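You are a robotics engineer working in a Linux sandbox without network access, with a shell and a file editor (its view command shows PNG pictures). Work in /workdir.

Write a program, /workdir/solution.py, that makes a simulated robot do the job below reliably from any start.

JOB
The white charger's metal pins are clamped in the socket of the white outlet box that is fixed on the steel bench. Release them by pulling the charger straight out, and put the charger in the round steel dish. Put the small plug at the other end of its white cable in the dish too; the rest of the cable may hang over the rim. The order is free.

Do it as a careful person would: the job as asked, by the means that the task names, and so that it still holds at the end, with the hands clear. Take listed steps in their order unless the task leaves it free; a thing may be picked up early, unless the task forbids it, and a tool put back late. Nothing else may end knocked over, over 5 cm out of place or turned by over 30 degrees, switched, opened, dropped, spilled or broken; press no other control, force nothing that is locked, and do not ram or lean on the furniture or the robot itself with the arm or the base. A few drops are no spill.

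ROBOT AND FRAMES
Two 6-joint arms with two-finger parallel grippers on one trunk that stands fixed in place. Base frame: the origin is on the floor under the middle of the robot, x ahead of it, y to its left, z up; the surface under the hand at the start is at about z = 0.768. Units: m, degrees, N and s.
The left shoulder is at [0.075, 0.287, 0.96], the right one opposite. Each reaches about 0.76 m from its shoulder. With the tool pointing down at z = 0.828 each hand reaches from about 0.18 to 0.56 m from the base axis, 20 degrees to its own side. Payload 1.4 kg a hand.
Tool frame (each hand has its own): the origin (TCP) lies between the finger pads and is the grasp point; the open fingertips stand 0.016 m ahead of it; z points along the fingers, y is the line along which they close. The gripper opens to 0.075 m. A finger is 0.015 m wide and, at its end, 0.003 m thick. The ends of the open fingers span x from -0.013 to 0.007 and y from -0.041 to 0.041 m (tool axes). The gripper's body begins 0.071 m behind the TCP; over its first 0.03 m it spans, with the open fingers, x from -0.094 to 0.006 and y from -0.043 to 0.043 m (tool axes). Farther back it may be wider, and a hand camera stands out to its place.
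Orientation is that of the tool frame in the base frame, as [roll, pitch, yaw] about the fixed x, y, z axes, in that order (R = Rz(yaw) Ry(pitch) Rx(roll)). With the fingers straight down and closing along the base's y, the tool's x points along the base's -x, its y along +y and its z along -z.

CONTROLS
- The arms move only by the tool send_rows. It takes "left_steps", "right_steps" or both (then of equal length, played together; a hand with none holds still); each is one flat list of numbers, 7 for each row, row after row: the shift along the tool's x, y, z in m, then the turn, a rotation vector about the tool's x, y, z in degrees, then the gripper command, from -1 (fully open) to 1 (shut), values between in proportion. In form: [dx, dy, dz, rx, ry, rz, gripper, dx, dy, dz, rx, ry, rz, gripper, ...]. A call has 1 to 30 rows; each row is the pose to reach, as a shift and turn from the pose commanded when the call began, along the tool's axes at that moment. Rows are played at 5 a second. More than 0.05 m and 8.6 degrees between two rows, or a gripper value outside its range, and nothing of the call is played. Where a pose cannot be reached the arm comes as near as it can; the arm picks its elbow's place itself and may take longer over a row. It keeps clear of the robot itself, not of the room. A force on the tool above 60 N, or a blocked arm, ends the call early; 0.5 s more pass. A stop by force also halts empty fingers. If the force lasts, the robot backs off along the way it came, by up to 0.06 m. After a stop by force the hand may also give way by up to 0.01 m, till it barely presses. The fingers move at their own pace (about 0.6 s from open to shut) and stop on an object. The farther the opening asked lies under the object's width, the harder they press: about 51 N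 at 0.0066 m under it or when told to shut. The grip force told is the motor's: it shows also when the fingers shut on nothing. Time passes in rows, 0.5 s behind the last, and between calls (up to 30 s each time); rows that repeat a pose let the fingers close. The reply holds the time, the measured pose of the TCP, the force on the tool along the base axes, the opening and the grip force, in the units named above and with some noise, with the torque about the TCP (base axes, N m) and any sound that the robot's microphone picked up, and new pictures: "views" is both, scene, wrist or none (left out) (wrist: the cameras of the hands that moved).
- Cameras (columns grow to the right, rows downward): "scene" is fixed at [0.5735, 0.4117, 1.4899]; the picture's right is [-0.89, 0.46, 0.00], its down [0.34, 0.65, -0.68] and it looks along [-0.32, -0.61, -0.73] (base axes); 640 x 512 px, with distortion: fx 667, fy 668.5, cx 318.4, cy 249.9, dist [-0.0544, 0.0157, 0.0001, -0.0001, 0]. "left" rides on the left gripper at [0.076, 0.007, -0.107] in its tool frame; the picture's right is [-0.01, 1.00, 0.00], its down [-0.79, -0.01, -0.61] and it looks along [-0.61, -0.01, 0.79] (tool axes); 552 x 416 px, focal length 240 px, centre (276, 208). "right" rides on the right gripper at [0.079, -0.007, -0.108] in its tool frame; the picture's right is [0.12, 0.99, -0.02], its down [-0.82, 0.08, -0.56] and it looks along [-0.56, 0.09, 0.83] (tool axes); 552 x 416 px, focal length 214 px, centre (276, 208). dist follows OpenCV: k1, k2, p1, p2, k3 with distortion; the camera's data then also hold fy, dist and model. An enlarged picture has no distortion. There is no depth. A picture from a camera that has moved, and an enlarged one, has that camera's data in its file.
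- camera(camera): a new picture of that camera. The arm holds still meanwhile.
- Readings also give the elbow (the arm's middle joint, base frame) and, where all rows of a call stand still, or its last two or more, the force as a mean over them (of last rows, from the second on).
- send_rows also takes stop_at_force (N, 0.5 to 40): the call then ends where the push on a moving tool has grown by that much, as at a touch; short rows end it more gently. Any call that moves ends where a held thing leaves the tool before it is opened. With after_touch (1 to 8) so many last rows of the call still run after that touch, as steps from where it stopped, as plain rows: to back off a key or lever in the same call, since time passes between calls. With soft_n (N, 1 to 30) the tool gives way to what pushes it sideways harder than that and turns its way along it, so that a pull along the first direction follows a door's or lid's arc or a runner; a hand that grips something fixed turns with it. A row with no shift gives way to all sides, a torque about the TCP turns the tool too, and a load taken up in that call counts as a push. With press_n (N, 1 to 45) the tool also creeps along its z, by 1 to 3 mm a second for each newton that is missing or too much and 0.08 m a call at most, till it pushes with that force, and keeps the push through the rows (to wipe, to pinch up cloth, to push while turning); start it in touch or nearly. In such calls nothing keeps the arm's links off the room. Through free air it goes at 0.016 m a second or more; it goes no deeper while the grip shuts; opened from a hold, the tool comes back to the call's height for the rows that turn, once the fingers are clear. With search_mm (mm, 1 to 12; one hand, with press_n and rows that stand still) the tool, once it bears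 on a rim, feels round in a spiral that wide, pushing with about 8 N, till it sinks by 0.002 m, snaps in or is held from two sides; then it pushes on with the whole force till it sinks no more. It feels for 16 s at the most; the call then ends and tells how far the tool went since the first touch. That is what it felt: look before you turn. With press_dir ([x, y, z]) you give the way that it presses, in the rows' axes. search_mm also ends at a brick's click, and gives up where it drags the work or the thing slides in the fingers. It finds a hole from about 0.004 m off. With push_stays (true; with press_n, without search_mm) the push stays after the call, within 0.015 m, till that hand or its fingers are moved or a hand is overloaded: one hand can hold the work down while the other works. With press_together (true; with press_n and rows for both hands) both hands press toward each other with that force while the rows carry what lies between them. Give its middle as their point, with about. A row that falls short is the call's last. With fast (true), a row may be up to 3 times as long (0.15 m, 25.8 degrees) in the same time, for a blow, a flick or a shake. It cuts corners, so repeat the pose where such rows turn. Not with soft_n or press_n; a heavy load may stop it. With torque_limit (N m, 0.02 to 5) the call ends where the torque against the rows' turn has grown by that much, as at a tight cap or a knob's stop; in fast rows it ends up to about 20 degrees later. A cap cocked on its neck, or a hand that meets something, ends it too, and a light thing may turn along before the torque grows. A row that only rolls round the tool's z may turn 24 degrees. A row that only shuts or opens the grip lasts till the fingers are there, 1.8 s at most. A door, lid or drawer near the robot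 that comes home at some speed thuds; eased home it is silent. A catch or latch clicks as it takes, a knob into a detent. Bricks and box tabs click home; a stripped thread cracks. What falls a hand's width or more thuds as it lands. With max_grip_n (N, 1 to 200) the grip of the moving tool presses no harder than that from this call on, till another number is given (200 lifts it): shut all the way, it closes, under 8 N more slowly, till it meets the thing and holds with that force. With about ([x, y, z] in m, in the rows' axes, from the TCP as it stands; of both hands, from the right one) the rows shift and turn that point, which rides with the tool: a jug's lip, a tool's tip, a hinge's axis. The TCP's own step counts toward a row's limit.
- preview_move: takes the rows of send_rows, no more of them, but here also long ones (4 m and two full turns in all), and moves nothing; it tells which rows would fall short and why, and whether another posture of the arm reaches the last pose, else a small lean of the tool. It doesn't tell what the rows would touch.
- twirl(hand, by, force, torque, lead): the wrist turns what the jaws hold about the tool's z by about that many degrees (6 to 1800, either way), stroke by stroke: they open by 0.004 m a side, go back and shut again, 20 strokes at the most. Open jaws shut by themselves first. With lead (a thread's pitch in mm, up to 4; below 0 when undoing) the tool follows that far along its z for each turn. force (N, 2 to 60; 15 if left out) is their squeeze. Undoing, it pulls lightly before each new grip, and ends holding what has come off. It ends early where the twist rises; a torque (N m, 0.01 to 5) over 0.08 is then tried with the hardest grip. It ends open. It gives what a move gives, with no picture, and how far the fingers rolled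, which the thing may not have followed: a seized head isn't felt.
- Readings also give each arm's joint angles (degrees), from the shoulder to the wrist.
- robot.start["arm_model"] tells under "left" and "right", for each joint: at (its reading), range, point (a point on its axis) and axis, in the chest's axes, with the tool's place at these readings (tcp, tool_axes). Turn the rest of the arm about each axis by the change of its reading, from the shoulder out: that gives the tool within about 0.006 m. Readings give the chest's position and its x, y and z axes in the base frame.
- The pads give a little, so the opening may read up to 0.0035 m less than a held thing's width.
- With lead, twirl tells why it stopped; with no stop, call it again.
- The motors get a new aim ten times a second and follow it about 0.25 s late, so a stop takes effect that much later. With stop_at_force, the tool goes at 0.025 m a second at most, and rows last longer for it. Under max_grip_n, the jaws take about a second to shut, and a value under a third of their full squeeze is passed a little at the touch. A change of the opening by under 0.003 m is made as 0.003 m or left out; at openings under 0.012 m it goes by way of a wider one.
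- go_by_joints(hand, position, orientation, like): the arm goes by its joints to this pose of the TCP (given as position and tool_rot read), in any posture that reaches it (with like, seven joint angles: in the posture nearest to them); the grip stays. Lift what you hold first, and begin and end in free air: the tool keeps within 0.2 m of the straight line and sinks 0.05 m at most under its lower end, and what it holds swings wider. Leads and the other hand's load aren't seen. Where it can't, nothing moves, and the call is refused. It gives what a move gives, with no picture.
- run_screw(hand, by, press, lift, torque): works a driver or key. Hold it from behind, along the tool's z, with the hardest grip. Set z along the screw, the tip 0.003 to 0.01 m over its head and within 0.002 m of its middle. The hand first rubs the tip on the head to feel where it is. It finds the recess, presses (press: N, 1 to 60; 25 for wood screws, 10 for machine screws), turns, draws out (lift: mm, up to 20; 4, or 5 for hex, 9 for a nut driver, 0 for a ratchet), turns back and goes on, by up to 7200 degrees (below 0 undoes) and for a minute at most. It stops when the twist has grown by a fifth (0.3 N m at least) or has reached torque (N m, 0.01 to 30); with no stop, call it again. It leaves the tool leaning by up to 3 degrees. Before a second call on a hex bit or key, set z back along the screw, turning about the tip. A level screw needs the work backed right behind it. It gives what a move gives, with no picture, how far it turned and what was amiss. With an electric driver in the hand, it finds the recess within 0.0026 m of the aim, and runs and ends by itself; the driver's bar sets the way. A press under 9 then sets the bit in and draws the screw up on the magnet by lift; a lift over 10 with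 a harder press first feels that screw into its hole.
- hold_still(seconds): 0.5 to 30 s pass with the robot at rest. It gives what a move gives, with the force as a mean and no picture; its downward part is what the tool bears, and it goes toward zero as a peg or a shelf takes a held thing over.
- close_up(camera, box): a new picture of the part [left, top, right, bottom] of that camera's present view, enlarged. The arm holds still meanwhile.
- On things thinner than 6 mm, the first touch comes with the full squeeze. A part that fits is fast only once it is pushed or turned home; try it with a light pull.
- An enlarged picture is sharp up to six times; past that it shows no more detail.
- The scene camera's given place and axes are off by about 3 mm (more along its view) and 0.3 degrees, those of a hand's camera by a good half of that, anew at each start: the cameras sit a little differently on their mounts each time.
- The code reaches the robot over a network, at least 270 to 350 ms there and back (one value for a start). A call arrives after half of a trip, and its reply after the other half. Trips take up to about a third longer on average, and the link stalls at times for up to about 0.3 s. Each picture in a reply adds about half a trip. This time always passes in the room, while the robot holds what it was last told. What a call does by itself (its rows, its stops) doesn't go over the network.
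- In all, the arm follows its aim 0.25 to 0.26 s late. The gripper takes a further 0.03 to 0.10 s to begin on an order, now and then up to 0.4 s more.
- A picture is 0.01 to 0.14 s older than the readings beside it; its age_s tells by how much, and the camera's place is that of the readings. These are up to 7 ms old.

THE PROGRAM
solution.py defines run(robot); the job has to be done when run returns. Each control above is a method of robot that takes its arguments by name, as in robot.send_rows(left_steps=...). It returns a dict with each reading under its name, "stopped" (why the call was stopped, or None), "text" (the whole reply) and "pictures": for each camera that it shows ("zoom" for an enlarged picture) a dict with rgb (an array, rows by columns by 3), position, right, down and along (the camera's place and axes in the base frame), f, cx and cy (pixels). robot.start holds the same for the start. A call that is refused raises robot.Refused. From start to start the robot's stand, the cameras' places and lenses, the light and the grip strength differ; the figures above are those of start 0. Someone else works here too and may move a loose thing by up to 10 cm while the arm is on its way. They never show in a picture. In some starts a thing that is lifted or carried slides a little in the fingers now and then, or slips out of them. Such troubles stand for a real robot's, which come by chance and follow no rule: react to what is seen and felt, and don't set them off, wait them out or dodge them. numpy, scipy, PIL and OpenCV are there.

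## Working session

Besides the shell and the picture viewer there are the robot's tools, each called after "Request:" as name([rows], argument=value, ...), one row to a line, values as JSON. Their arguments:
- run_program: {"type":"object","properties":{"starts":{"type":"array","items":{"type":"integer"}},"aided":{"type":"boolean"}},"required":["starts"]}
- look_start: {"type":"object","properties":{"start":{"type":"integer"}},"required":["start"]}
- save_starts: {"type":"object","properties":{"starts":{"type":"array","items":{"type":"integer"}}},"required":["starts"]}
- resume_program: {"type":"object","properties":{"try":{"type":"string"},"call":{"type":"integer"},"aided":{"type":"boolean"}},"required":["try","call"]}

Start 0 reads:
time: 0.0
left_position: [0.2543, 0.0979, 0.9982]
left_tool_rot: [179.2, -0.3, 179.8]
left_contact_force: [0.1, 1.2, -0.5]
left_moment: [-0.01, -0.01, -0.01]
left_grip_width: 0.075
left_grip_force: 0.0
left_joint angles: [40.6, 9.7, 0.0, 90.0, 81.1, 90.4, 40.3]
left_elbow: [0.1089, 0.2581, 1.2199]
right_position: [0.3068, -0.1288, 0.9995]
right_tool_rot: [179.4, 0.0, -179.8]
right_contact_force: [0.5, -0.2, -0.6]
right_moment: [0.03, -0.01, 0.03]
right_grip_width: 0.075
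right_grip_force: 0.1
right_joint angles: [30.3, 14.3, 0.0, 84.0, 81.4, 89.5, 30.1]
right_elbow: [0.1341, -0.2569, 1.216]
chest position: [-0.0002, -0.0, 0.9601]
chest axes: [[1.0, 0.0004, 0.0], [-0.0004, 1.0, 0.0], [0.0, 0.0, 1.0]]
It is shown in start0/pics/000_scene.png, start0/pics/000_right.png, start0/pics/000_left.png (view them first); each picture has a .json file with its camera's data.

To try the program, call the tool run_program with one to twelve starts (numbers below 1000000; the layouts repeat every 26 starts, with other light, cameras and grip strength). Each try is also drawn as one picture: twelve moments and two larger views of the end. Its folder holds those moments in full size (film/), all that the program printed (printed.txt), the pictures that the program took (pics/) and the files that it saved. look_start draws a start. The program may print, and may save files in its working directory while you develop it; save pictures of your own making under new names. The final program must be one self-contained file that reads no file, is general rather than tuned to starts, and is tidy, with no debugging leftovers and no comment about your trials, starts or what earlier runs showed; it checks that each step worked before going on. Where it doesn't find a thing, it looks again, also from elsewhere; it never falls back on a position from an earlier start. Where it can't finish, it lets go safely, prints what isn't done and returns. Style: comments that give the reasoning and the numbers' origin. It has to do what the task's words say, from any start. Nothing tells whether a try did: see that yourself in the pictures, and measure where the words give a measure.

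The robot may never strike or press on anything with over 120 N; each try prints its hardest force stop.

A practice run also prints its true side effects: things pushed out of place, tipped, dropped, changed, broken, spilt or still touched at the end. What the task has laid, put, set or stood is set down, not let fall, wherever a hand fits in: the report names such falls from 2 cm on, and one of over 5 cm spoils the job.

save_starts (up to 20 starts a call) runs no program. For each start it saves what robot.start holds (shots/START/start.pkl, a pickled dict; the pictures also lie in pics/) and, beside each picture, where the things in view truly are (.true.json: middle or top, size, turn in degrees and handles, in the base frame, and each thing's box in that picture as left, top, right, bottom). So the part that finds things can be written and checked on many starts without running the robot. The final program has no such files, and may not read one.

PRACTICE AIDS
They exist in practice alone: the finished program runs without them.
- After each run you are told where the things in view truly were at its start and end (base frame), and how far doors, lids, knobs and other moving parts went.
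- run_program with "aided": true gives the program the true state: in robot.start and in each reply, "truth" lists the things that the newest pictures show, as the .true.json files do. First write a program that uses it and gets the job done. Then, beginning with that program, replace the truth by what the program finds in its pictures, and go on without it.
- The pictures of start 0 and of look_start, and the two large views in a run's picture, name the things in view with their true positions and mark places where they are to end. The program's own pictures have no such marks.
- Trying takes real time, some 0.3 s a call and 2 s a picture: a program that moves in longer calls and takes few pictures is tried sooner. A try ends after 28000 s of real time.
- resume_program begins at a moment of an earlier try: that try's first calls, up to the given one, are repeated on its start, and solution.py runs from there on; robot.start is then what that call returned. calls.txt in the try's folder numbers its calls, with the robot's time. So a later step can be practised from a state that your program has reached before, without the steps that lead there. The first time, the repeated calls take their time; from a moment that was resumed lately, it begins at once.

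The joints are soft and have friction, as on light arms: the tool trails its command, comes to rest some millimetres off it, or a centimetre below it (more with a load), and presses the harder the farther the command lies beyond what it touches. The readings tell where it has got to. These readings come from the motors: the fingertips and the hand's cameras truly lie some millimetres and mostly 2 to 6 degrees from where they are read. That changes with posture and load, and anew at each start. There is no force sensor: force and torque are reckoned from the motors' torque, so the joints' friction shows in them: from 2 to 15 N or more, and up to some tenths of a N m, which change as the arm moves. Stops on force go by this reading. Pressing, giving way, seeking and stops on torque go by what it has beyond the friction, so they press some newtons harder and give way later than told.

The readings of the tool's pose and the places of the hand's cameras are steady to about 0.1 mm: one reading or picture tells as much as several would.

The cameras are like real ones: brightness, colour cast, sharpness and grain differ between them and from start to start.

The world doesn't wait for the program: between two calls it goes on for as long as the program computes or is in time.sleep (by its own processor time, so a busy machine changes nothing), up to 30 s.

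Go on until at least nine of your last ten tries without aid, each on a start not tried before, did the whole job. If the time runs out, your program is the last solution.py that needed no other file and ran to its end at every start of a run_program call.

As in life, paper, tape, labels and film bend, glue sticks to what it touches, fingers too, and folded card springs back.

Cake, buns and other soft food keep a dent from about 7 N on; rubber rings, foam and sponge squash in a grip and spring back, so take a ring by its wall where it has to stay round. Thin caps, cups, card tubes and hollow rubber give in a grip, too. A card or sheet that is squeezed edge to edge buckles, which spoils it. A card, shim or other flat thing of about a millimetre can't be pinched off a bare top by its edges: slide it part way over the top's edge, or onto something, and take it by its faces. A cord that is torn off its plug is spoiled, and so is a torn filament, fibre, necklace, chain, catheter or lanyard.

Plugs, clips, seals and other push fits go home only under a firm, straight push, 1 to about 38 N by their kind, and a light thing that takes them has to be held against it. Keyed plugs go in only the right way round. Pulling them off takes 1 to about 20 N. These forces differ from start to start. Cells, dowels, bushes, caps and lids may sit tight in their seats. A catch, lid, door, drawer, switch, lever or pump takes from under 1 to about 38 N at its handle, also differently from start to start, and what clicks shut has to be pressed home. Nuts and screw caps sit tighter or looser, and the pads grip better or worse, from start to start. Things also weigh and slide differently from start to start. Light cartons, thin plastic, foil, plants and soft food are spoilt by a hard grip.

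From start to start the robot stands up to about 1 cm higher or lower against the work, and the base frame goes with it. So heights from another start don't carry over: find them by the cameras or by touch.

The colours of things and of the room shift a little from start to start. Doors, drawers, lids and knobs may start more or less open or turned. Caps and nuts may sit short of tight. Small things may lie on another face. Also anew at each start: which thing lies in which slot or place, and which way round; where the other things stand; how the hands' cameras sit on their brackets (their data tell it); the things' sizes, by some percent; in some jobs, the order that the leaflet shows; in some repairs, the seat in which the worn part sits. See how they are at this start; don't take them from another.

```bash
cd /workdir && ls -laR . | head -50 && cat start0/pics/*.json && nproc && free -g && python3 -c "import cv2, scipy, numpy, sys; print(cv2.__version__, scipy.__version__, numpy.__version__, sys.version)"
```

```text
.:
total 16
drwxr-xr-x  4 agent agent 4096 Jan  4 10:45 .
drwxr-xr-x 22 root  root  4096 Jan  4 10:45 ..
drwxr-xr-x  2 agent agent 4096 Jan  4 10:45 pics
drwxr-xr-x  3 agent agent 4096 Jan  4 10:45 start0

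./pics:
total 8
drwxr-xr-x 2 agent agent 4096 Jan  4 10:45 .
drwxr-xr-x 4 agent agent 4096 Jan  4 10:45 ..

./start0:
total 12
drwxr-xr-x 3 agent agent 4096 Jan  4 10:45 .
drwxr-xr-x 4 agent agent 4096 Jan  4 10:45 ..
drwxr-xr-x 2 agent agent 4096 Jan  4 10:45 pics

./start0/pics:
total 1092
drwxr-xr-x 2 agent agent   4096 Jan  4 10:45 .
drwxr-xr-x 3 agent agent   4096 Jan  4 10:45 ..
-rw-r--r-- 1 agent agent    197 Jan  1  1970 000_left.json
-rw-r--r-- 1 agent agent 322398 Jan  1  1970 000_left.png
-rw-r--r-- 1 agent agent    198 Jan  1  1970 000_right.json
-rw-r--r-- 1 agent agent 332107 Jan  1  1970 000_right.png
-rw-r--r-- 1 agent agent    277 Jan  1  1970 000_scene.json
-rw-r--r-- 1 agent agent 435139 Jan  1  1970 000_scene.png
{"position": [0.1788, 0.1024, 1.1046], "right": [0.0154, 0.9998, 0.0127], "down": [0.7949, -0.0199, 0.6064], "along": [0.6065, 0.0008, -0.795], "f": 239.6, "cx": 276.0, "cy": 208.0, "age_s": 0.051}{"position": [0.2267, -0.137, 1.1072], "right": [-0.1197, 0.9922, 0.0349], "down": [0.8219, 0.0793, 0.5639], "along": [0.5568, 0.0962, -0.8251], "f": 213.7, "cx": 276.0, "cy": 208.0, "age_s": 0.035}{"position": [0.5735, 0.4117, 1.4899], "right": [-0.8858, 0.4641, 0.0], "down": [0.3384, 0.6459, -0.6843], "along": [-0.3176, -0.6061, -0.7292], "f": 667.0, "cx": 318.4, "cy": 249.9, "fy": 668.5, "dist": [-0.0544, 0.0157, 0.0001, -0.0001, 0], "model": "radial", "age_s": 0.093}2
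               total        used        free      shared  buff/cache   available
Mem:               3           0           3           0           0           3
Swap:              0           0           0
4.12.0 1.16.1 2.3.5 3.13.15 (main, Aug  5 2026, 12:25:43) [GCC 15.3.0]
```

View /workdir/start0/pics/000_scene.png

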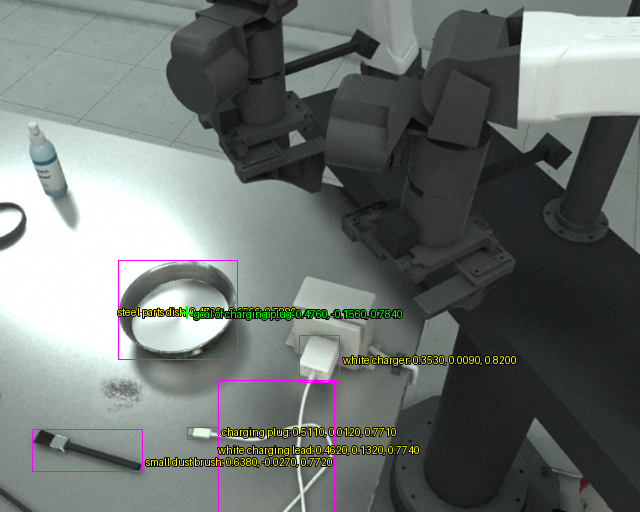

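View /workdir/start0/pics/000_right.png

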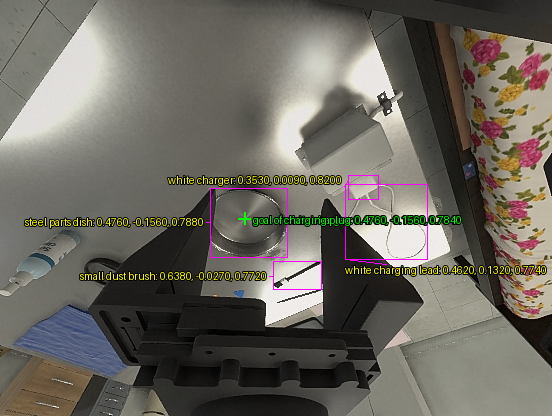

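View /workdir/start0/pics/000_left.png

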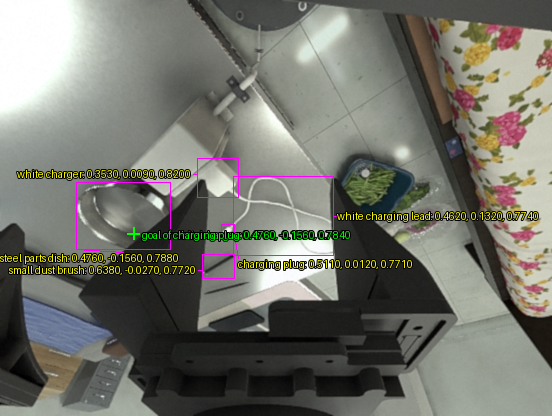

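Request:
save_starts(starts=[0,1,2,3,4,5,6,7,8,9,10,11,12,13,14,15,16,17,18,19])

```text
shots/0: start.pkl, pics/000_scene.true.json, pics/000_right.true.json, pics/000_left.true.json
shots/1: start.pkl, pics/000_scene.true.json, pics/000_right.true.json, pics/000_left.true.json
shots/2: start.pkl, pics/000_scene.true.json, pics/000_right.true.json, pics/000_left.true.json
shots/3: start.pkl, pics/000_scene.true.json, pics/000_right.true.json, pics/000_left.true.json
shots/4: start.pkl, pics/000_scene.true.json, pics/000_right.true.json, pics/000_left.true.json
shots/5: start.pkl, pics/000_scene.true.json, pics/000_right.true.json, pics/000_left.true.json
shots/6: start.pkl, pics/000_scene.true.json, pics/000_right.true.json, pics/000_left.true.json
shots/7: start.pkl, pics/000_scene.true.json, pics/000_right.true.json, pics/000_left.true.json
shots/8: start.pkl, pics/000_scene.true.json, pics/000_right.true.json, pics/000_left.true.json
shots/9: start.pkl, pics/000_scene.true.json, pics/000_right.true.json, pics/000_left.true.json
shots/10: start.pkl, pics/000_scene.true.json, pics/000_right.true.json, pics/000_left.true.json
shots/11: start.pkl, pics/000_scene.true.json, pics/000_right.true.json, pics/000_left.true.json
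shots/12: start.pkl, pics/000_scene.true.json, pics/000_right.true.json, pics/000_left.true.json
shots/13: start.pkl, pics/000_scene.true.json, pics/000_right.true.json, pics/000_left.true.json
shots/14: start.pkl, pics/000_scene.true.json, pics/000_right.true.json, pics/000_left.true.json
shots/15: start.pkl, pics/000_scene.true.json, pics/000_right.true.json, pics/000_left.true.json
shots/16: start.pkl, pics/000_scene.true.json, pics/000_right.true.json, pics/000_left.true.json
shots/17: start.pkl, pics/000_scene.true.json, pics/000_right.true.json, pics/000_left.true.json
shots/18: start.pkl, pics/000_scene.true.json, pics/000_right.true.json, pics/000_left.true.json
shots/19: start.pkl, pics/000_scene.true.json, pics/000_right.true.json, pics/000_left.true.json
```

```bash
cd /workdir && ls -la shots/0 shots/0/pics; for c in scene right left; do cat shots/0/pics/000_$c.true.json; echo; done; python3 -c "
import pickle
d=pickle.load(open('shots/0/start.pkl','rb'))
for k,v in d.items():
    if k=='pictures':
        for c,p in v.items():
            print(c,{a:(b.shape if hasattr(b,'shape') else b) for a,b in p.items()})
    else: print(k,':',v)
"
```

```text
shots/0:
total 2324
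drwxr-xr-x  3 agent agent    4096 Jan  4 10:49 .
drwxr-xr-x 22 agent agent    4096 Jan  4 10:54 ..
drwxr-xr-x  2 agent agent    4096 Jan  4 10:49 pics
-rw-r--r--  1 agent agent 2365596 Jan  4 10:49 start.pkl

shots/0/pics:
total 1112
drwxr-xr-x 2 agent agent   4096 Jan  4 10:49 .
drwxr-xr-x 3 agent agent   4096 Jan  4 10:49 ..
-rw-r--r-- 1 agent agent    197 Jan  1  1970 000_left.json
-rw-r--r-- 1 agent agent 323042 Jan  1  1970 000_left.png
-rw-r--r-- 1 agent agent    945 Jan  1  1970 000_left.true.json
-rw-r--r-- 1 agent agent    198 Jan  1  1970 000_right.json
-rw-r--r-- 1 agent agent 333811 Jan  1  1970 000_right.png
-rw-r--r-- 1 agent agent    917 Jan  1  1970 000_right.true.json
-rw-r--r-- 1 agent agent    277 Jan  1  1970 000_scene.json
-rw-r--r-- 1 agent agent 446097 Jan  1  1970 000_scene.png
-rw-r--r-- 1 agent agent    945 Jan  1  1970 000_scene.true.json
{"time_s": 0.0, "things": [{"name": "white charger", "centre": [0.353, 0.009, 0.82], "size": [0.038, 0.026, 0.073], "yaw": 133.0, "tilt": 90, "foot_top_z": [0.807, 0.833], "box": [299, 335, 339, 382]}, {"name": "steel parts dish", "centre": [0.476, -0.156, 0.788], "size": [0.153, 0.15, 0.04], "yaw": 133.0, "tilt": 0, "foot_top_z": [0.768, 0.808], "box": [118, 260, 237, 359]}, {"name": "charging plug", "centre": [0.511, 0.012, 0.771], "size": [0.012, 0.006, 0.036], "yaw": -126.0, "tilt": 90, "foot_top_z": [0.768, 0.774], "box": [187, 427, 218, 439]}, {"name": "white charging lead", "centre": [0.462, 0.132, 0.774], "corners": [[0.38, 0.035, 0.82], [0.496, 0.023, 0.771], [0.559, 0.225, 0.77], [0.509, 0.241, 0.77]], "top_z": 0.82, "box": [218, 380, 334, 518]}, {"name": "small dust brush", "centre": [0.638, -0.027, 0.772], "size": [0.132, 0.016, 0.008], "yaw": -44.0, "tilt": 0, "foot_top_z": [0.768, 0.776], "box":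 [32, 429, 142, 471]}]}
{"time_s": 0.0, "things": [{"name": "white charger", "centre": [0.353, 0.009, 0.82], "size": [0.038, 0.026, 0.073], "yaw": 133.0, "tilt": 90, "foot_top_z": [0.807, 0.833], "box": [348, 175, 378, 199]}, {"name": "steel parts dish", "centre": [0.476, -0.156, 0.788], "size": [0.153, 0.15, 0.04], "yaw": 133.0, "tilt": 0, "foot_top_z": [0.768, 0.808], "box": [210, 188, 287, 257]}, {"name": "charging plug", "centre": [0.511, 0.012, 0.771], "size": [0.012, 0.006, 0.036], "yaw": -126.0, "tilt": 90, "foot_top_z": [0.768, 0.774]}, {"name": "white charging lead", "centre": [0.462, 0.132, 0.774], "corners": [[0.38, 0.035, 0.82], [0.496, 0.023, 0.771], [0.559, 0.225, 0.77], [0.509, 0.241, 0.77]], "top_z": 0.82, "box": [345, 184, 427, 259]}, {"name": "small dust brush", "centre": [0.638, -0.027, 0.772], "size": [0.132, 0.016, 0.008], "yaw": -44.0, "tilt": 0, "foot_top_z": [0.768, 0.776], "box": [273, 261, 321, 289]}]}
{"time_s": 0.0, "things": [{"name": "white charger", "centre": [0.353, 0.009, 0.82], "size": [0.038, 0.026, 0.073], "yaw": 133.0, "tilt": 90, "foot_top_z": [0.807, 0.833], "box": [197, 158, 238, 197]}, {"name": "steel parts dish", "centre": [0.476, -0.156, 0.788], "size": [0.153, 0.15, 0.04], "yaw": 133.0, "tilt": 0, "foot_top_z": [0.768, 0.808], "box": [76, 182, 170, 249]}, {"name": "charging plug", "centre": [0.511, 0.012, 0.771], "size": [0.012, 0.006, 0.036], "yaw": -126.0, "tilt": 90, "foot_top_z": [0.768, 0.774], "box": [221, 224, 234, 235]}, {"name": "white charging lead", "centre": [0.462, 0.132, 0.774], "corners": [[0.38, 0.035, 0.82], [0.496, 0.023, 0.771], [0.559, 0.225, 0.77], [0.509, 0.241, 0.77]], "top_z": 0.82, "box": [233, 176, 333, 255]}, {"name": "small dust brush", "centre": [0.638, -0.027, 0.772], "size": [0.132, 0.016, 0.008],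 "yaw": -44.0, "tilt": 0, "foot_top_z": [0.768, 0.776], "box": [202, 254, 234, 278]}]}
stopped : None
text : time: 0.0
left_position: [0.2543, 0.0979, 0.9982]
left_tool_rot: [179.2, -0.3, 179.8]
left_contact_force: [0.1, 1.2, -0.5]
left_moment: [-0.01, -0.01, -0.01]
left_grip_width: 0.075
left_grip_force: 0.0
left_joint angles: [40.6, 9.7, 0.0, 90.0, 81.1, 90.4, 40.3]
left_elbow: [0.1089, 0.2581, 1.2199]
right_position: [0.3068, -0.1288, 0.9995]
right_tool_rot: [179.4, 0.0, -179.8]
right_contact_force: [0.5, -0.2, -0.6]
right_moment: [0.03, -0.01, 0.03]
right_grip_width: 0.075
right_grip_force: 0.1
right_joint angles: [30.3, 14.3, 0.0, 84.0, 81.4, 89.5, 30.1]
right_elbow: [0.1341, -0.2569, 1.216]
chest position: [-0.0002, -0.0, 0.9601]
chest axes: [[1.0, 0.0004, 0.0], [-0.0004, 1.0, 0.0], [0.0, 0.0, 1.0]]
time : 0.0
left_position : [0.2543, 0.0979, 0.9982]
left_tool_rot : [179.2, -0.3, 179.8]
left_contact_force : [0.1, 1.2, -0.5]
left_moment : [-0.01, -0.01, -0.01]
left_grip_width : 0.075
left_grip_force : 0.0
left_joint angles : [40.6, 9.7, 0.0, 90.0, 81.1, 90.4, 40.3]
left_elbow : [0.1089, 0.2581, 1.2199]
right_position : [0.3068, -0.1288, 0.9995]
right_tool_rot : [179.4, 0.0, -179.8]
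right_contact_force : [0.5, -0.2, -0.6]
right_moment : [0.03, -0.01, 0.03]
right_grip_width : 0.075
right_grip_force : 0.1
right_joint angles : [30.3, 14.3, 0.0, 84.0, 81.4, 89.5, 30.1]
right_elbow : [0.1341, -0.2569, 1.216]
chest position : [-0.0002, -0.0, 0.9601]
chest axes : [[1.0, 0.0004, 0.0], [-0.0004, 1.0, 0.0], [0.0, 0.0, 1.0]]
scene {'position': (3,), 'right': (3,), 'down': (3,), 'along': (3,), 'f': 667.0, 'cx': 318.4, 'cy': 249.9, 'fy': 668.5, 'dist': (5,), 'model': 'radial', 'age_s': 0.093, 'rgb': (512, 640, 3)}
right {'position': (3,), 'right': (3,), 'down': (3,), 'along': (3,), 'f': 213.7, 'cx': 276.0, 'cy': 208.0, 'age_s': 0.035, 'rgb': (416, 552, 3)}
left {'position': (3,), 'right': (3,), 'down': (3,), 'along': (3,), 'f': 239.6, 'cx': 276.0, 'cy': 208.0, 'age_s': 0.051, 'rgb': (416, 552, 3)}
arm_model : {'left': {'at': [40.59, 9.68, 0.0, 89.96, 81.14, 90.43, 40.33], 'range': [[-148.0, 173.0], [-88.0, 118.0], [0.0, 0.0], [2.0, 175.0], [-88.0, 88.0], [2.0, 178.0], [-118.0, 118.0]], 'point': [[0.06, 0.3, -0.0409], [0.0752, 0.287, 0.0], [0.0752, 0.287, 0.0], [0.1089, 0.2581, 0.2602], [0.2999, 0.0944, 0.2784], [0.3292, 0.0694, 0.2039], [0.299, 0.0956, 0.1691]], 'axis': [[0.0, 0.0, -1.0], [0.6506, 0.7594, 0.0], [0.0, 0.0, 0.0], [0.6506, 0.7594, 0.0], [0.6506, 0.7594, 0.0], [0.7594, -0.6505, -0.0135], [0.0054, -0.0145, 0.9999]], 'slides': [False, False, False, False, False, False, False], 'tcp': [0.2543, 0.0977, 0.0384], 'tool_axes': [[-1.0, 0.0046, 0.0054], [0.0046, 0.9999, 0.0145], [-0.0054, 0.0145, -0.9999]]}, 'right': {'at': [30.26, 14.31, 0.0, 84.0, 81.4, 89.52, 30.07], 'range': [[-148.0, 173.0], [-88.0, 118.0], [0.0, 0.0], [2.0, 175.0], [-88.0, 88.0], [2.0, 178.0], [-118.0, 118.0]], 'point': [[0.06, -0.3, -0.0409], [0.0773, -0.2899, 0.0], [0.0773, -0.2899,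 0.0], [0.1336, -0.257, 0.2558], [0.3505, -0.1305, 0.2798], [0.385, -0.1104, 0.206], [0.3509, -0.13, 0.1705]], 'axis': [[0.0, 0.0, 1.0], [-0.5039, 0.8638, 0.0], [0.0, 0.0, 0.0], [-0.5039, 0.8638, 0.0], [-0.5039, 0.8638, 0.0], [-0.8638, -0.5039, -0.0051], [0.0002, 0.0098, -1.0]], 'slides': [False, False, False, False, False, False, False], 'tcp': [0.3069, -0.1288, 0.0395], 'tool_axes': [[-1.0, -0.0032, -0.0002], [-0.0032, 0.9999, 0.0098], [0.0002, 0.0098, -1.0]]}}
```

Request:
save_starts(starts=[20,21,22,23,24,25,26,27,28,29,30,31,32,33,34,35,36,37,38,39])

```text
shots/20: start.pkl, pics/000_scene.true.json, pics/000_right.true.json, pics/000_left.true.json
shots/21: start.pkl, 
shots/22: start.pkl, pics/000_scene.true.json, pics/000_right.true.json, pics/000_left.true.json
shots/23: start.pkl, pics/000_scene.true.json, pics/000_right.true.json, pics/000_left.true.json
shots/24: start.pkl, pics/000_scene.true.json, pics/000_right.true.json, pics/000_left.true.json
shots/25: start.pkl, pics/000_scene.true.json, pics/000_right.true.json, pics/000_left.true.json
shots/26: start.pkl, pics/000_scene.true.json, pics/000_right.true.json, pics/000_left.true.json
shots/27: start.pkl, pics/000_scene.true.json, pics/000_right.true.json, pics/000_left.true.json
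shots/28: start.pkl, pics/000_scene.true.json, pics/000_right.true.json, pics/000_left.true.json
shots/29: start.pkl, pics/000_scene.true.json, pics/000_right.true.json, pics/000_left.true.json
shots/30: start.pkl, pics/000_scene.true.json, pics/000_right.true.json, pics/000_left.true.json
shots/31: start.pkl, pics/000_scene.true.json, pics/000_right.true.json, pics/000_left.true.json
shots/32: start.pkl, pics/000_scene.true.json, pics/000_right.true.json, pics/000_left.true.json
shots/33: start.pkl, pics/000_scene.true.json, pics/000_right.true.json, pics/000_left.true.json
shots/34: start.pkl, pics/000_scene.true.json, pics/000_right.true.json, pics/000_left.true.json
shots/35: start.pkl, pics/000_scene.true.json, pics/000_right.true.json, pics/000_left.true.json
shots/36: start.pkl, pics/000_scene.true.json, pics/000_right.true.json, pics/000_left.true.json
shots/37: start.pkl, pics/000_scene.true.json, pics/000_right.true.json, pics/000_left.true.json
shots/38: start.pkl, pics/000_scene.true.json, pics/000_right.true.json, pics/000_left.true.json
shots/39: start.pkl, pics/000_scene.true.json, pics/000_right.true.json, pics/000_left.true.json
```

```bash
cd /workdir && mkdir -p dev && cat > dev/mont.py <<'E'
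import sys, cv2, numpy as np
def mont(ims, cols, path):
    h=max(i.shape[0] for i in ims); w=max(i.shape[1] for i in ims)
    rows=(len(ims)+cols-1)//cols
    M=np.zeros((rows*h,cols*w,3),np.uint8)
    for k,i in enumerate(ims):
        if i.ndim==2: i=cv2.cvtColor(i,cv2.COLOR_GRAY2BGR)
        M[k//cols*h:k//cols*h+i.shape[0],k%cols*w:k%cols*w+i.shape[1]]=i
    cv2.imwrite(path,M)
if __name__=='__main__':
    out=sys.argv[1]; cols=int(sys.argv[2])
    ims=[]
    for f in sys.argv[3:]:
        i=cv2.imread(f); cv2.putText(i,f[-30:],(5,15),0,0.5,(0,0,255),1); ims.append(i)
    mont(ims,cols,out)
E
for k in 0 1 2 3 4; do python3 dev/mont.py dev/m$k.png 3 $(for s in $(seq $((k*6)) $((k*6+5))); do echo shots/$s/pics/000_scene.png; done); done
python3 - <<'E'
import json,pickle
for s in range(40):
    T={}
    for c in ['left','right','scene']:
        for t in json.load(open(f'shots/{s}/pics/000_{c}.true.json'))['things']: 
            T[t['name']]=t
            if c!='scene': t.pop('box',None)
    d=pickle.load(open(f'shots/{s}/start.pkl','rb'))
    print(s, 'L',d['left_position'],'R',d['right_position'],'cam',d['pictures']['scene']['position'],d['pictures']['scene']['along'],d['pictures']['scene']['f'])
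    for n in sorted(T): 
        t=T[n]
        print('   ',n,t['centre'],t.get('size'),t.get('yaw'),t.get('tilt'),t.get('box'))
E
```

```text
0 L [0.2543, 0.0979, 0.9982] R [0.3068, -0.1288, 0.9995] cam [0.5735 0.4117 1.4899] [-0.3176 -0.6061 -0.7292] 667.0
    charging plug [0.511, 0.012, 0.771] [0.012, 0.006, 0.036] -126.0 90 [187, 427, 218, 439]
    small dust brush [0.638, -0.027, 0.772] [0.132, 0.016, 0.008] -44.0 0 [32, 429, 142, 471]
    steel parts dish [0.476, -0.156, 0.788] [0.153, 0.15, 0.04] 133.0 0 [118, 260, 237, 359]
    white charger [0.353, 0.009, 0.82] [0.038, 0.026, 0.073] 133.0 90 [299, 335, 339, 382]
    white charging lead [0.462, 0.132, 0.774] None None None [218, 380, 334, 518]
1 L [0.3055, 0.134, 0.9942] R [0.2522, -0.1017, 1.0282] cam [1.0194 0.0212 1.326 ] [-0.8093 -0.0742 -0.5826] 636.0
    charging plug [0.567, -0.018, 0.762] [0.012, 0.006, 0.036] -76.0 90 [329, 416, 341, 444]
    steel parts dish [0.5, -0.15, 0.781] [0.162, 0.158, 0.045] 136.0 0 [155, 306, 297, 418]
    white charger [0.369, 0.01, 0.811] [0.038, 0.026, 0.073] 136.0 90 [349, 266, 394, 307]
    white charging lead [0.493, 0.079, 0.765] None None None [328, 298, 531, 463]
2 L [0.3054, 0.1314, 0.9899] R [0.2365, -0.1365, 1.0334] cam [0.8268 0.153  1.4662] [-0.604  -0.2861 -0.7438] 680.4
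    charging plug [0.502, -0.005, 0.762] [0.012, 0.006, 0.036] -87.0 90 [304, 432, 322, 461]
    steel parts dish [0.462, -0.167, 0.778] [0.147, 0.143, 0.039] 137.0 0 [143, 303, 267, 409]
    white charger [0.33, -0.008, 0.811] [0.038, 0.026, 0.073] 137.0 90 [351, 289, 394, 334]
    white charging lead [0.438, 0.063, 0.765] None None None [319, 331, 478, 524]
3 L [0.3062, 0.1315, 0.9937] R [0.3318, -0.213, 0.9929] cam [ 0.9333 -0.061   1.4546] [-0.6885 -0.0063 -0.7252] 601.6
    charging plug [0.494, -0.028, 0.764] [0.012, 0.006, 0.036] -179.0 90 [340, 370, 367, 379]
    steel parts dish [0.514, -0.181, 0.781] [0.144, 0.14, 0.041] 133.0 0 [176, 324, 290, 426]
    white charger [0.391, -0.016, 0.812] [0.038, 0.026, 0.073] 133.0 90 [343, 272, 383, 313]
    white charging lead [0.511, 0.076, 0.767] None None None [367, 305, 487, 468]
4 L [0.2627, 0.0763, 0.9933] R [0.3119, -0.119, 0.9933] cam [0.4158 0.5721 1.3557] [-0.1596 -0.8286 -0.5367] 694.1
    charging plug [0.535, 0.001, 0.766] [0.012, 0.006, 0.036] -116.0 90 [86, 425, 117, 438]
    small dust brush [0.642, -0.045, 0.766] [0.132, 0.016, 0.008] -51.0 0 [-26, 383, 45, 446]
    steel parts dish [0.466, -0.16, 0.782] [0.141, 0.138, 0.039] 140.0 0 [102, 281, 211, 361]
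    white charger [0.325, -0.009, 0.814] [0.038, 0.026, 0.073] 140.0 90 [258, 348, 305, 396]
    white charging lead [0.447, 0.082, 0.768] None None None [78, 388, 268, 524]
5 L [0.2891, 0.1688, 0.9933] R [0.261, -0.08, 0.9937] cam [1.1514 0.0483 1.6976] [-0.6999 -0.047  -0.7127] 667.0
    charging plug [0.511, 0.015, 0.765] [0.012, 0.006, 0.036] 178.0 90 [310, 375, 331, 382]
    small dust brush [0.647, 0.068, 0.765] [0.132, 0.016, 0.008] 9.0 0 [341, 415, 362, 498]
    steel parts dish [0.495, -0.112, 0.782] [0.144, 0.14, 0.041] 141.0 0 [200, 319, 288, 395]
    white charger [0.35, 0.035, 0.813] [0.038, 0.026, 0.073] 141.0 90 [323, 273, 355, 304]
    white charging lead [0.436, 0.158, 0.767] None None None [331, 297, 484, 381]
6 L [0.1582, 0.5376, 1.0105] R [0.399, -0.3027, 0.8845] cam [1.3535 0.8229 1.6635] [-0.7305 -0.3412 -0.5915] 667.0
    charging plug [0.623, 0.433, 0.779] [0.012, 0.006, 0.036] -178.0 90 [300, 375, 319, 383]
    screen cleaner bottle [0.563, -0.169, 0.831] [0.038, 0.038, 0.11] 139.0 0 [57, 229, 84, 279]
    spray button [0.563, -0.169, 0.9] None None None [58, 222, 66, 232]
    steel parts dish [0.559, 0.263, 0.798] [0.145, 0.141, 0.044] 128.0 0 [206, 290, 282, 349]
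    white charger [0.451, 0.439, 0.828] [0.038, 0.026, 0.073] 128.0 90 [340, 291, 364, 317]
7 L [0.2662, 0.0633, 0.9988] R [0.3229, -0.2265, 0.9985] cam [0.4522 0.5526 1.32  ] [-0.2138 -0.8434 -0.4929] 694.1
    blue opening pick [0.698, -0.232, 0.766] [0.028, 0.03, 0.001] 129.0 0 [-26, 370, -1, 386]
    charging plug [0.497, -0.018, 0.769] [0.012, 0.006, 0.036] -110.0 90 [130, 465, 164, 477]
    screen cleaner bottle [0.506, -0.582, 0.821] [0.038, 0.038, 0.11] 120.0 0 [114, 184, 142, 249]
    small dust brush [0.592, -0.15, 0.77] [0.132, 0.016, 0.008] -26.0 0 [10, 393, 115, 417]
    spray button [0.506, -0.582, 0.889] None None None [117, 173, 127, 186]
    steel parts dish [0.443, -0.217, 0.786] [0.16, 0.156, 0.041] 133.0 0 [117, 302, 241, 386]
    white charger [0.32, -0.051, 0.818] [0.038, 0.026, 0.073] 133.0 90 [273, 372, 321, 418]
    white charging lead [0.418, 0.049, 0.771] None None None [143, 409, 298, 548]
8 L [0.2647, 0.0692, 0.9986] R [0.2865, -0.1721, 0.9984] cam [0.536  0.355  1.5312] [-0.2779 -0.5693 -0.7737] 667.0
    charging plug [0.519, -0.078, 0.767] [0.012, 0.006, 0.036] -140.0 90 [173, 393, 199, 408]
    steel parts dish [0.471, -0.187, 0.786] [0.144, 0.14, 0.043] 136.0 0 [135, 265, 243, 359]
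    white charger [0.339, -0.028, 0.816] [0.038, 0.026, 0.073] 136.0 90 [310, 338, 349, 385]
    white charging lead [0.48, 0.053, 0.77] None None None [170, 382, 323, 527]
9 L [0.2926, 0.1576, 0.9939] R [0.2616, -0.0802, 0.9936] cam [ 1.0403 -0.1033  1.8042] [-0.5917  0.0911 -0.801 ] 673.7
    charging plug [0.492, -0.003, 0.765] [0.012, 0.006, 0.036] -90.0 90 [344, 358, 353, 376]
    small dust brush [0.63, -0.026, 0.766] [0.132, 0.016, 0.008] -98.0 0 [307, 439, 390, 450]
    steel parts dish [0.486, -0.125, 0.782] [0.162, 0.158, 0.04] 138.0 0 [227, 322, 325, 409]
    white charger [0.351, 0.031, 0.814] [0.038, 0.026, 0.073] 138.0 90 [341, 268, 372, 299]
    white charging lead [0.434, 0.127, 0.768] None None None [345, 291, 491, 362]
10 L [0.1571, 0.541, 1.0051] R [0.3977, -0.3005, 0.884] cam [1.2053 0.1974 1.4637] [-0.8235  0.0843 -0.5611] 680.4
    blue phone back cover [0.716, -0.175, 0.774] [0.076, 0.154, 0.007] 136.0 0 None
    broken orange pick [0.653, -0.001, 0.771] [0.025, 0.019, 0.001] 63.0 0 [104, 465, 124, 480]
    charging plug [0.541, 0.293, 0.774] [0.012, 0.006, 0.036] -112.0 90 [333, 379, 345, 399]
    magnifying glass [0.591, -0.109, 0.78] [0.194, 0.078, 0.019] -153.0 0 [-9, 385, 61, 493]
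    microfibre cloth [0.65, -0.482, 0.773] None None None None
    new phone battery [0.736, -0.052, 0.772] [0.055, 0.066, 0.003] 105.0 0 [47, 505, 79, 516]
    screen cleaner bottle [0.238, -0.173, 0.825] [0.038, 0.038, 0.11] 48.0 0 [23, 223, 58, 286]
    spray button [0.238, -0.173, 0.894] None None None [24, 212, 35, 226]
    steel parts dish [0.476, 0.212, 0.793] [0.149, 0.145, 0.045] 97.0 0 [225, 306, 330, 389]
    white charger [0.476, 0.419, 0.822] [0.038, 0.026, 0.073] 97.0 90 [404, 310, 439, 345]
11 L [0.2709, 0.0374, 0.9975] R [0.3301, -0.2153, 0.9972] cam [ 0.6736 -0.3457  1.5557] [-0.4055  0.3649 -0.8381] 523.1
    broken orange pick [0.712, -0.277, 0.767] [0.026, 0.02, 0.001] -91.0 180 None
    charging plug [0.405, -0.057, 0.77] [0.012, 0.006, 0.036] 163.0 90 [332, 315, 353, 326]
    small dust brush [0.642, -0.175, 0.771] [0.132, 0.016, 0.008] -64.0 0 [381, 438, 412, 516]
    steel parts dish [0.433, -0.228, 0.786] [0.141, 0.137, 0.039] 131.0 0 [223, 348, 319, 441]
    white charger [0.317, -0.057, 0.819] [0.038, 0.026, 0.073] 131.0 90 [294, 259, 329, 286]
    white charging lead [0.448, 0.026, 0.773] None None None [329, 273, 466, 357]
12 L [0.2622, 0.0711, 1.0008] R [0.2941, -0.1544, 1.0005] cam [0.8439 0.194  1.4478] [-0.6557 -0.3464 -0.6708] 673.7
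    charging plug [0.476, -0.075, 0.769] [0.012, 0.006, 0.036] -111.0 90 [248, 410, 275, 431]
    small dust brush [0.669, -0.1, 0.77] [0.132, 0.016, 0.008] -74.0 0 None
    steel parts dish [0.477, -0.186, 0.788] [0.144, 0.141, 0.043] 135.0 0 [119, 318, 242, 424]
    white charger [0.35, -0.023, 0.818] [0.038, 0.026, 0.073] 135.0 90 [331, 316, 371, 361]
    white charging lead [0.451, 0.085, 0.772] None None None [274, 358, 474, 517]
13 L [0.2717, 0.2877, 1.0097] R [0.2688, -0.0371, 1.0102] cam [1.1155 0.0852 1.3337] [-0.8295  0.1178 -0.546 ] 647.3
    charging plug [0.647, 0.162, 0.779] [0.012, 0.006, 0.036] 175.0 90 [318, 450, 350, 461]
    magnifying glass [0.596, -0.188, 0.785] [0.183, 0.081, 0.018] -127.0 0 [-9, 402, 74, 488]
    screen cleaner bottle [0.272, -0.233, 0.831] [0.038, 0.038, 0.11] 85.0 0 [11, 222, 50, 296]
    spray button [0.272, -0.233, 0.899] None None None [11, 210, 24, 225]
    steel parts dish [0.531, 0.094, 0.797] [0.155, 0.152, 0.043] 92.0 0 [196, 322, 329, 423]
    white charger [0.549, 0.3, 0.828] [0.038, 0.026, 0.073] 92.0 90 [416, 332, 458, 374]
14 L [0.3038, 0.1366, 1.0089] R [0.2908, -0.1613, 1.0082] cam [1.0177 0.147  1.3455] [-0.8111 -0.1868 -0.5543] 642.1
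    black pry stick [0.41, 0.26, 0.778] [0.145, 0.006, 0.006] -153.0 0 [501, 358, 562, 441]
    blue opening pick [0.495, 0.247, 0.776] [0.029, 0.031, 0.001] -122.0 0 [501, 439, 526, 462]
    charging plug [0.441, 0.075, 0.779] [0.012, 0.006, 0.036] -3.0 90 [363, 385, 391, 396]
    green phone [0.427, 0.435, 0.782] [0.079, 0.01, 0.17] 128.0 90 [606, 371, 673, 454]
    new phone battery [0.612, 0.352, 0.778] [0.055, 0.066, 0.003] -104.0 1 [600, 516, 662, 543]
    small dust brush [0.499, 0.13, 0.779] [0.132, 0.016, 0.008] 86.0 0 [360, 415, 476, 451]
    steel parts dish [0.581, 0.001, 0.796] [0.146, 0.142, 0.042] -140.0 0 [218, 395, 357, 512]
    white charger [0.41, -0.114, 0.827] [0.038, 0.026, 0.073] -140.0 90 [226, 303, 266, 341]
    white charging lead [0.317, 0.007, 0.781] None None None [266, 279, 418, 389]
    white sim card [0.547, 0.367, 0.776] [0.015, 0.025, 0.001] -74.0 0 [623, 493, 647, 515]
    yellow sim card [0.577, 0.372, 0.776] [0.015, 0.025, 0.001] -155.0 0 [629, 520, 659, 535]
15 L [0.3036, 0.1417, 0.9915] R [0.2795, -0.4375, 0.989] cam [ 0.2079 -0.5383  1.6264] [ 0.1393  0.5294 -0.8368] 475.6
    black pry stick [0.481, 0.365, 0.763] [0.147, 0.006, 0.006] -131.0 0 [314, 112, 340, 147]
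    blue opening pick [0.561, 0.335, 0.761] [0.027, 0.029, 0.001] -73.0 0 [355, 127, 366, 135]
    charging plug [0.458, 0.162, 0.764] [0.012, 0.006, 0.036] -62.0 90 [335, 183, 347, 192]
    green phone [0.392, 0.505, 0.767] [0.079, 0.01, 0.17] 138.0 90 [255, 100, 286, 123]
    small dust brush [0.526, 0.266, 0.764] [0.132, 0.016, 0.008] 88.0 0 [344, 132, 364, 171]
    steel parts dish [0.618, 0.104, 0.78] [0.141, 0.138, 0.04] -130.0 0 [384, 160, 446, 211]
    white charger [0.468, -0.038, 0.812] [0.038, 0.026, 0.073] -130.0 90 [357, 230, 384, 255]
    white charging lead [0.35, 0.069, 0.766] None None None [250, 191, 357, 249]
    yellow sim card [0.551, 0.374, 0.761] [0.015, 0.025, 0.001] 171.0 0 [347, 119, 354, 126]
16 L [0.2449, 0.1183, 1.0277] R [0.2745, -0.4464, 1.0025] cam [ 0.1791 -0.5339  1.6419] [ 0.1237  0.5175 -0.8467] 480.2
    black pry stick [0.388, 0.31, 0.773] [0.151, 0.006, 0.006] -137.0 0 [294, 137, 328, 174]
    charging plug [0.374, 0.106, 0.773] [0.012, 0.006, 0.036] 6.0 90 [321, 213, 330, 226]
    small dust brush [0.415, 0.219, 0.774] [0.132, 0.016, 0.008] -2.0 0 [303, 172, 358, 186]
    steel parts dish [0.571, 0.076, 0.792] [0.144, 0.141, 0.044] -132.0 0 [383, 179, 448, 233]
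    white charger [0.417, -0.061, 0.822] [0.038, 0.026, 0.073] -132.0 90 [350, 251, 379, 277]
    white charging lead [0.307, 0.03, 0.776] None None None [249, 223, 353, 278]
17 L [0.2577, 0.0859, 1.001] R [0.3301, -0.2158, 1.0012] cam [1.2524 0.0162 1.593 ] [-0.7902 -0.0997 -0.6047] 694.1
    charging plug [0.498, -0.121, 0.771] [0.012, 0.006, 0.036] -172.0 90 [266, 363, 289, 370]
    small dust brush [0.63, -0.096, 0.772] [0.132, 0.016, 0.008] -89.0 0 [234, 425, 326, 441]
    steel parts dish [0.482, -0.224, 0.789] [0.147, 0.143, 0.042] 129.0 0 [169, 306, 261, 379]
    white charger [0.373, -0.049, 0.82] [0.038, 0.026, 0.073] 129.0 90 [316, 282, 347, 314]
    white charging lead [0.517, 0.022, 0.774] None None None [289, 308, 422, 451]
18 L [0.3111, 0.2399, 1.0026] R [0.2856, -0.4245, 1.0003] cam [0.9657 0.3047 1.4167] [-0.7479 -0.2505 -0.6147] 618.2
    black pry stick [0.399, 0.334, 0.775] [0.161, 0.006, 0.006] -131.0 0 [446, 354, 532, 438]
    blue opening pick [0.515, 0.339, 0.772] [0.025, 0.027, 0.001] -57.0 0 [469, 458, 490, 480]
    charging plug [0.438, 0.169, 0.775] [0.012, 0.006, 0.036] -29.0 90 [347, 376, 369, 394]
    green phone [0.333, 0.522, 0.779] [0.079, 0.01, 0.17] 138.0 90 [567, 337, 663, 445]
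    new phone battery [0.565, 0.478, 0.773] [0.055, 0.066, 0.003] -173.0 0 [566, 512, 607, 520]
    screwdriver swivel cap [0.101, 0.549, 0.778] None None None [641, 282, 646, 287]
    small dust brush [0.418, 0.249, 0.776] [0.132, 0.016, 0.008] 25.0 0 [406, 349, 440, 431]
    steel parts dish [0.561, 0.122, 0.792] [0.142, 0.139, 0.04] -130.0 0 [229, 384, 351, 493]
    table mat [0.264, 0.62, 0.773] [0.594, 0.39, 0.002] -130.0 0 [462, 226, 663, 478]
    white charger [0.412, -0.021, 0.824] [0.038, 0.026, 0.073] -130.0 90 [221, 295, 257, 331]
    white charging lead [0.313, 0.09, 0.778] None None None [256, 267, 398, 378]
    white sim card [0.496, 0.527, 0.772] [0.015, 0.025, 0.001] -69.0 0 [632, 488, 655, 510]
    yellow sim card [0.497, 0.428, 0.772] [0.015, 0.025, 0.001] 166.0 0 [542, 467, 566, 487]
19 L [0.264, 0.0731, 0.9973] R [0.3038, -0.1392, 0.9974] cam [0.8467 0.3192 1.3145] [-0.6807 -0.5009 -0.5346] 636.9
    black pry stick [0.647, 0.011, 0.764] [0.15, 0.006, 0.006] 151.0 0 None
    blue opening pick [0.663, -0.154, 0.761] [0.027, 0.029, 0.001] 177.0 180 [45, 483, 71, 506]
    charging plug [0.488, -0.017, 0.764] [0.012, 0.006, 0.036] -133.0 90 [249, 439, 281, 452]
    small dust brush [0.638, -0.056, 0.765] [0.132, 0.016, 0.008] -33.0 0 [143, 498, 204, 516]
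    steel parts dish [0.44, -0.174, 0.783] [0.158, 0.154, 0.045] 134.0 0 [126, 301, 256, 398]
    white charger [0.313, -0.011, 0.813] [0.038, 0.026, 0.073] 134.0 90 [341, 315, 377, 354]
    white charging lead [0.43, 0.082, 0.767] None None None [281, 351, 449, 517]
20 L [0.2609, 0.0761, 0.9954] R [0.2993, -0.1449, 0.9949] cam [0.6723 0.7104 1.6637] [-0.3063 -0.6939 -0.6517] 673.7
    charging plug [0.493, -0.029, 0.763] [0.012, 0.006, 0.036] -133.0 89 [234, 380, 254, 389]
    small dust brush [0.628, -0.026, 0.764] [0.132, 0.016, 0.008] -7.0 0 [126, 399, 208, 425]
    steel parts dish [0.481, -0.162, 0.782] [0.151, 0.147, 0.044] 139.0 0 [184, 288, 267, 353]
    white charger [0.343, -0.009, 0.812] [0.038, 0.026, 0.073] 139.0 90 [314, 333, 342, 365]
    white charging lead [0.43, 0.092, 0.765] None None None [253, 362, 336, 496]Traceback (most recent call last):
  File "<stdin>", line 5, in <module>
FileNotFoundError: [Errno 2] No such file or directory: 'shots/21/pics/000_left.true.json'
```

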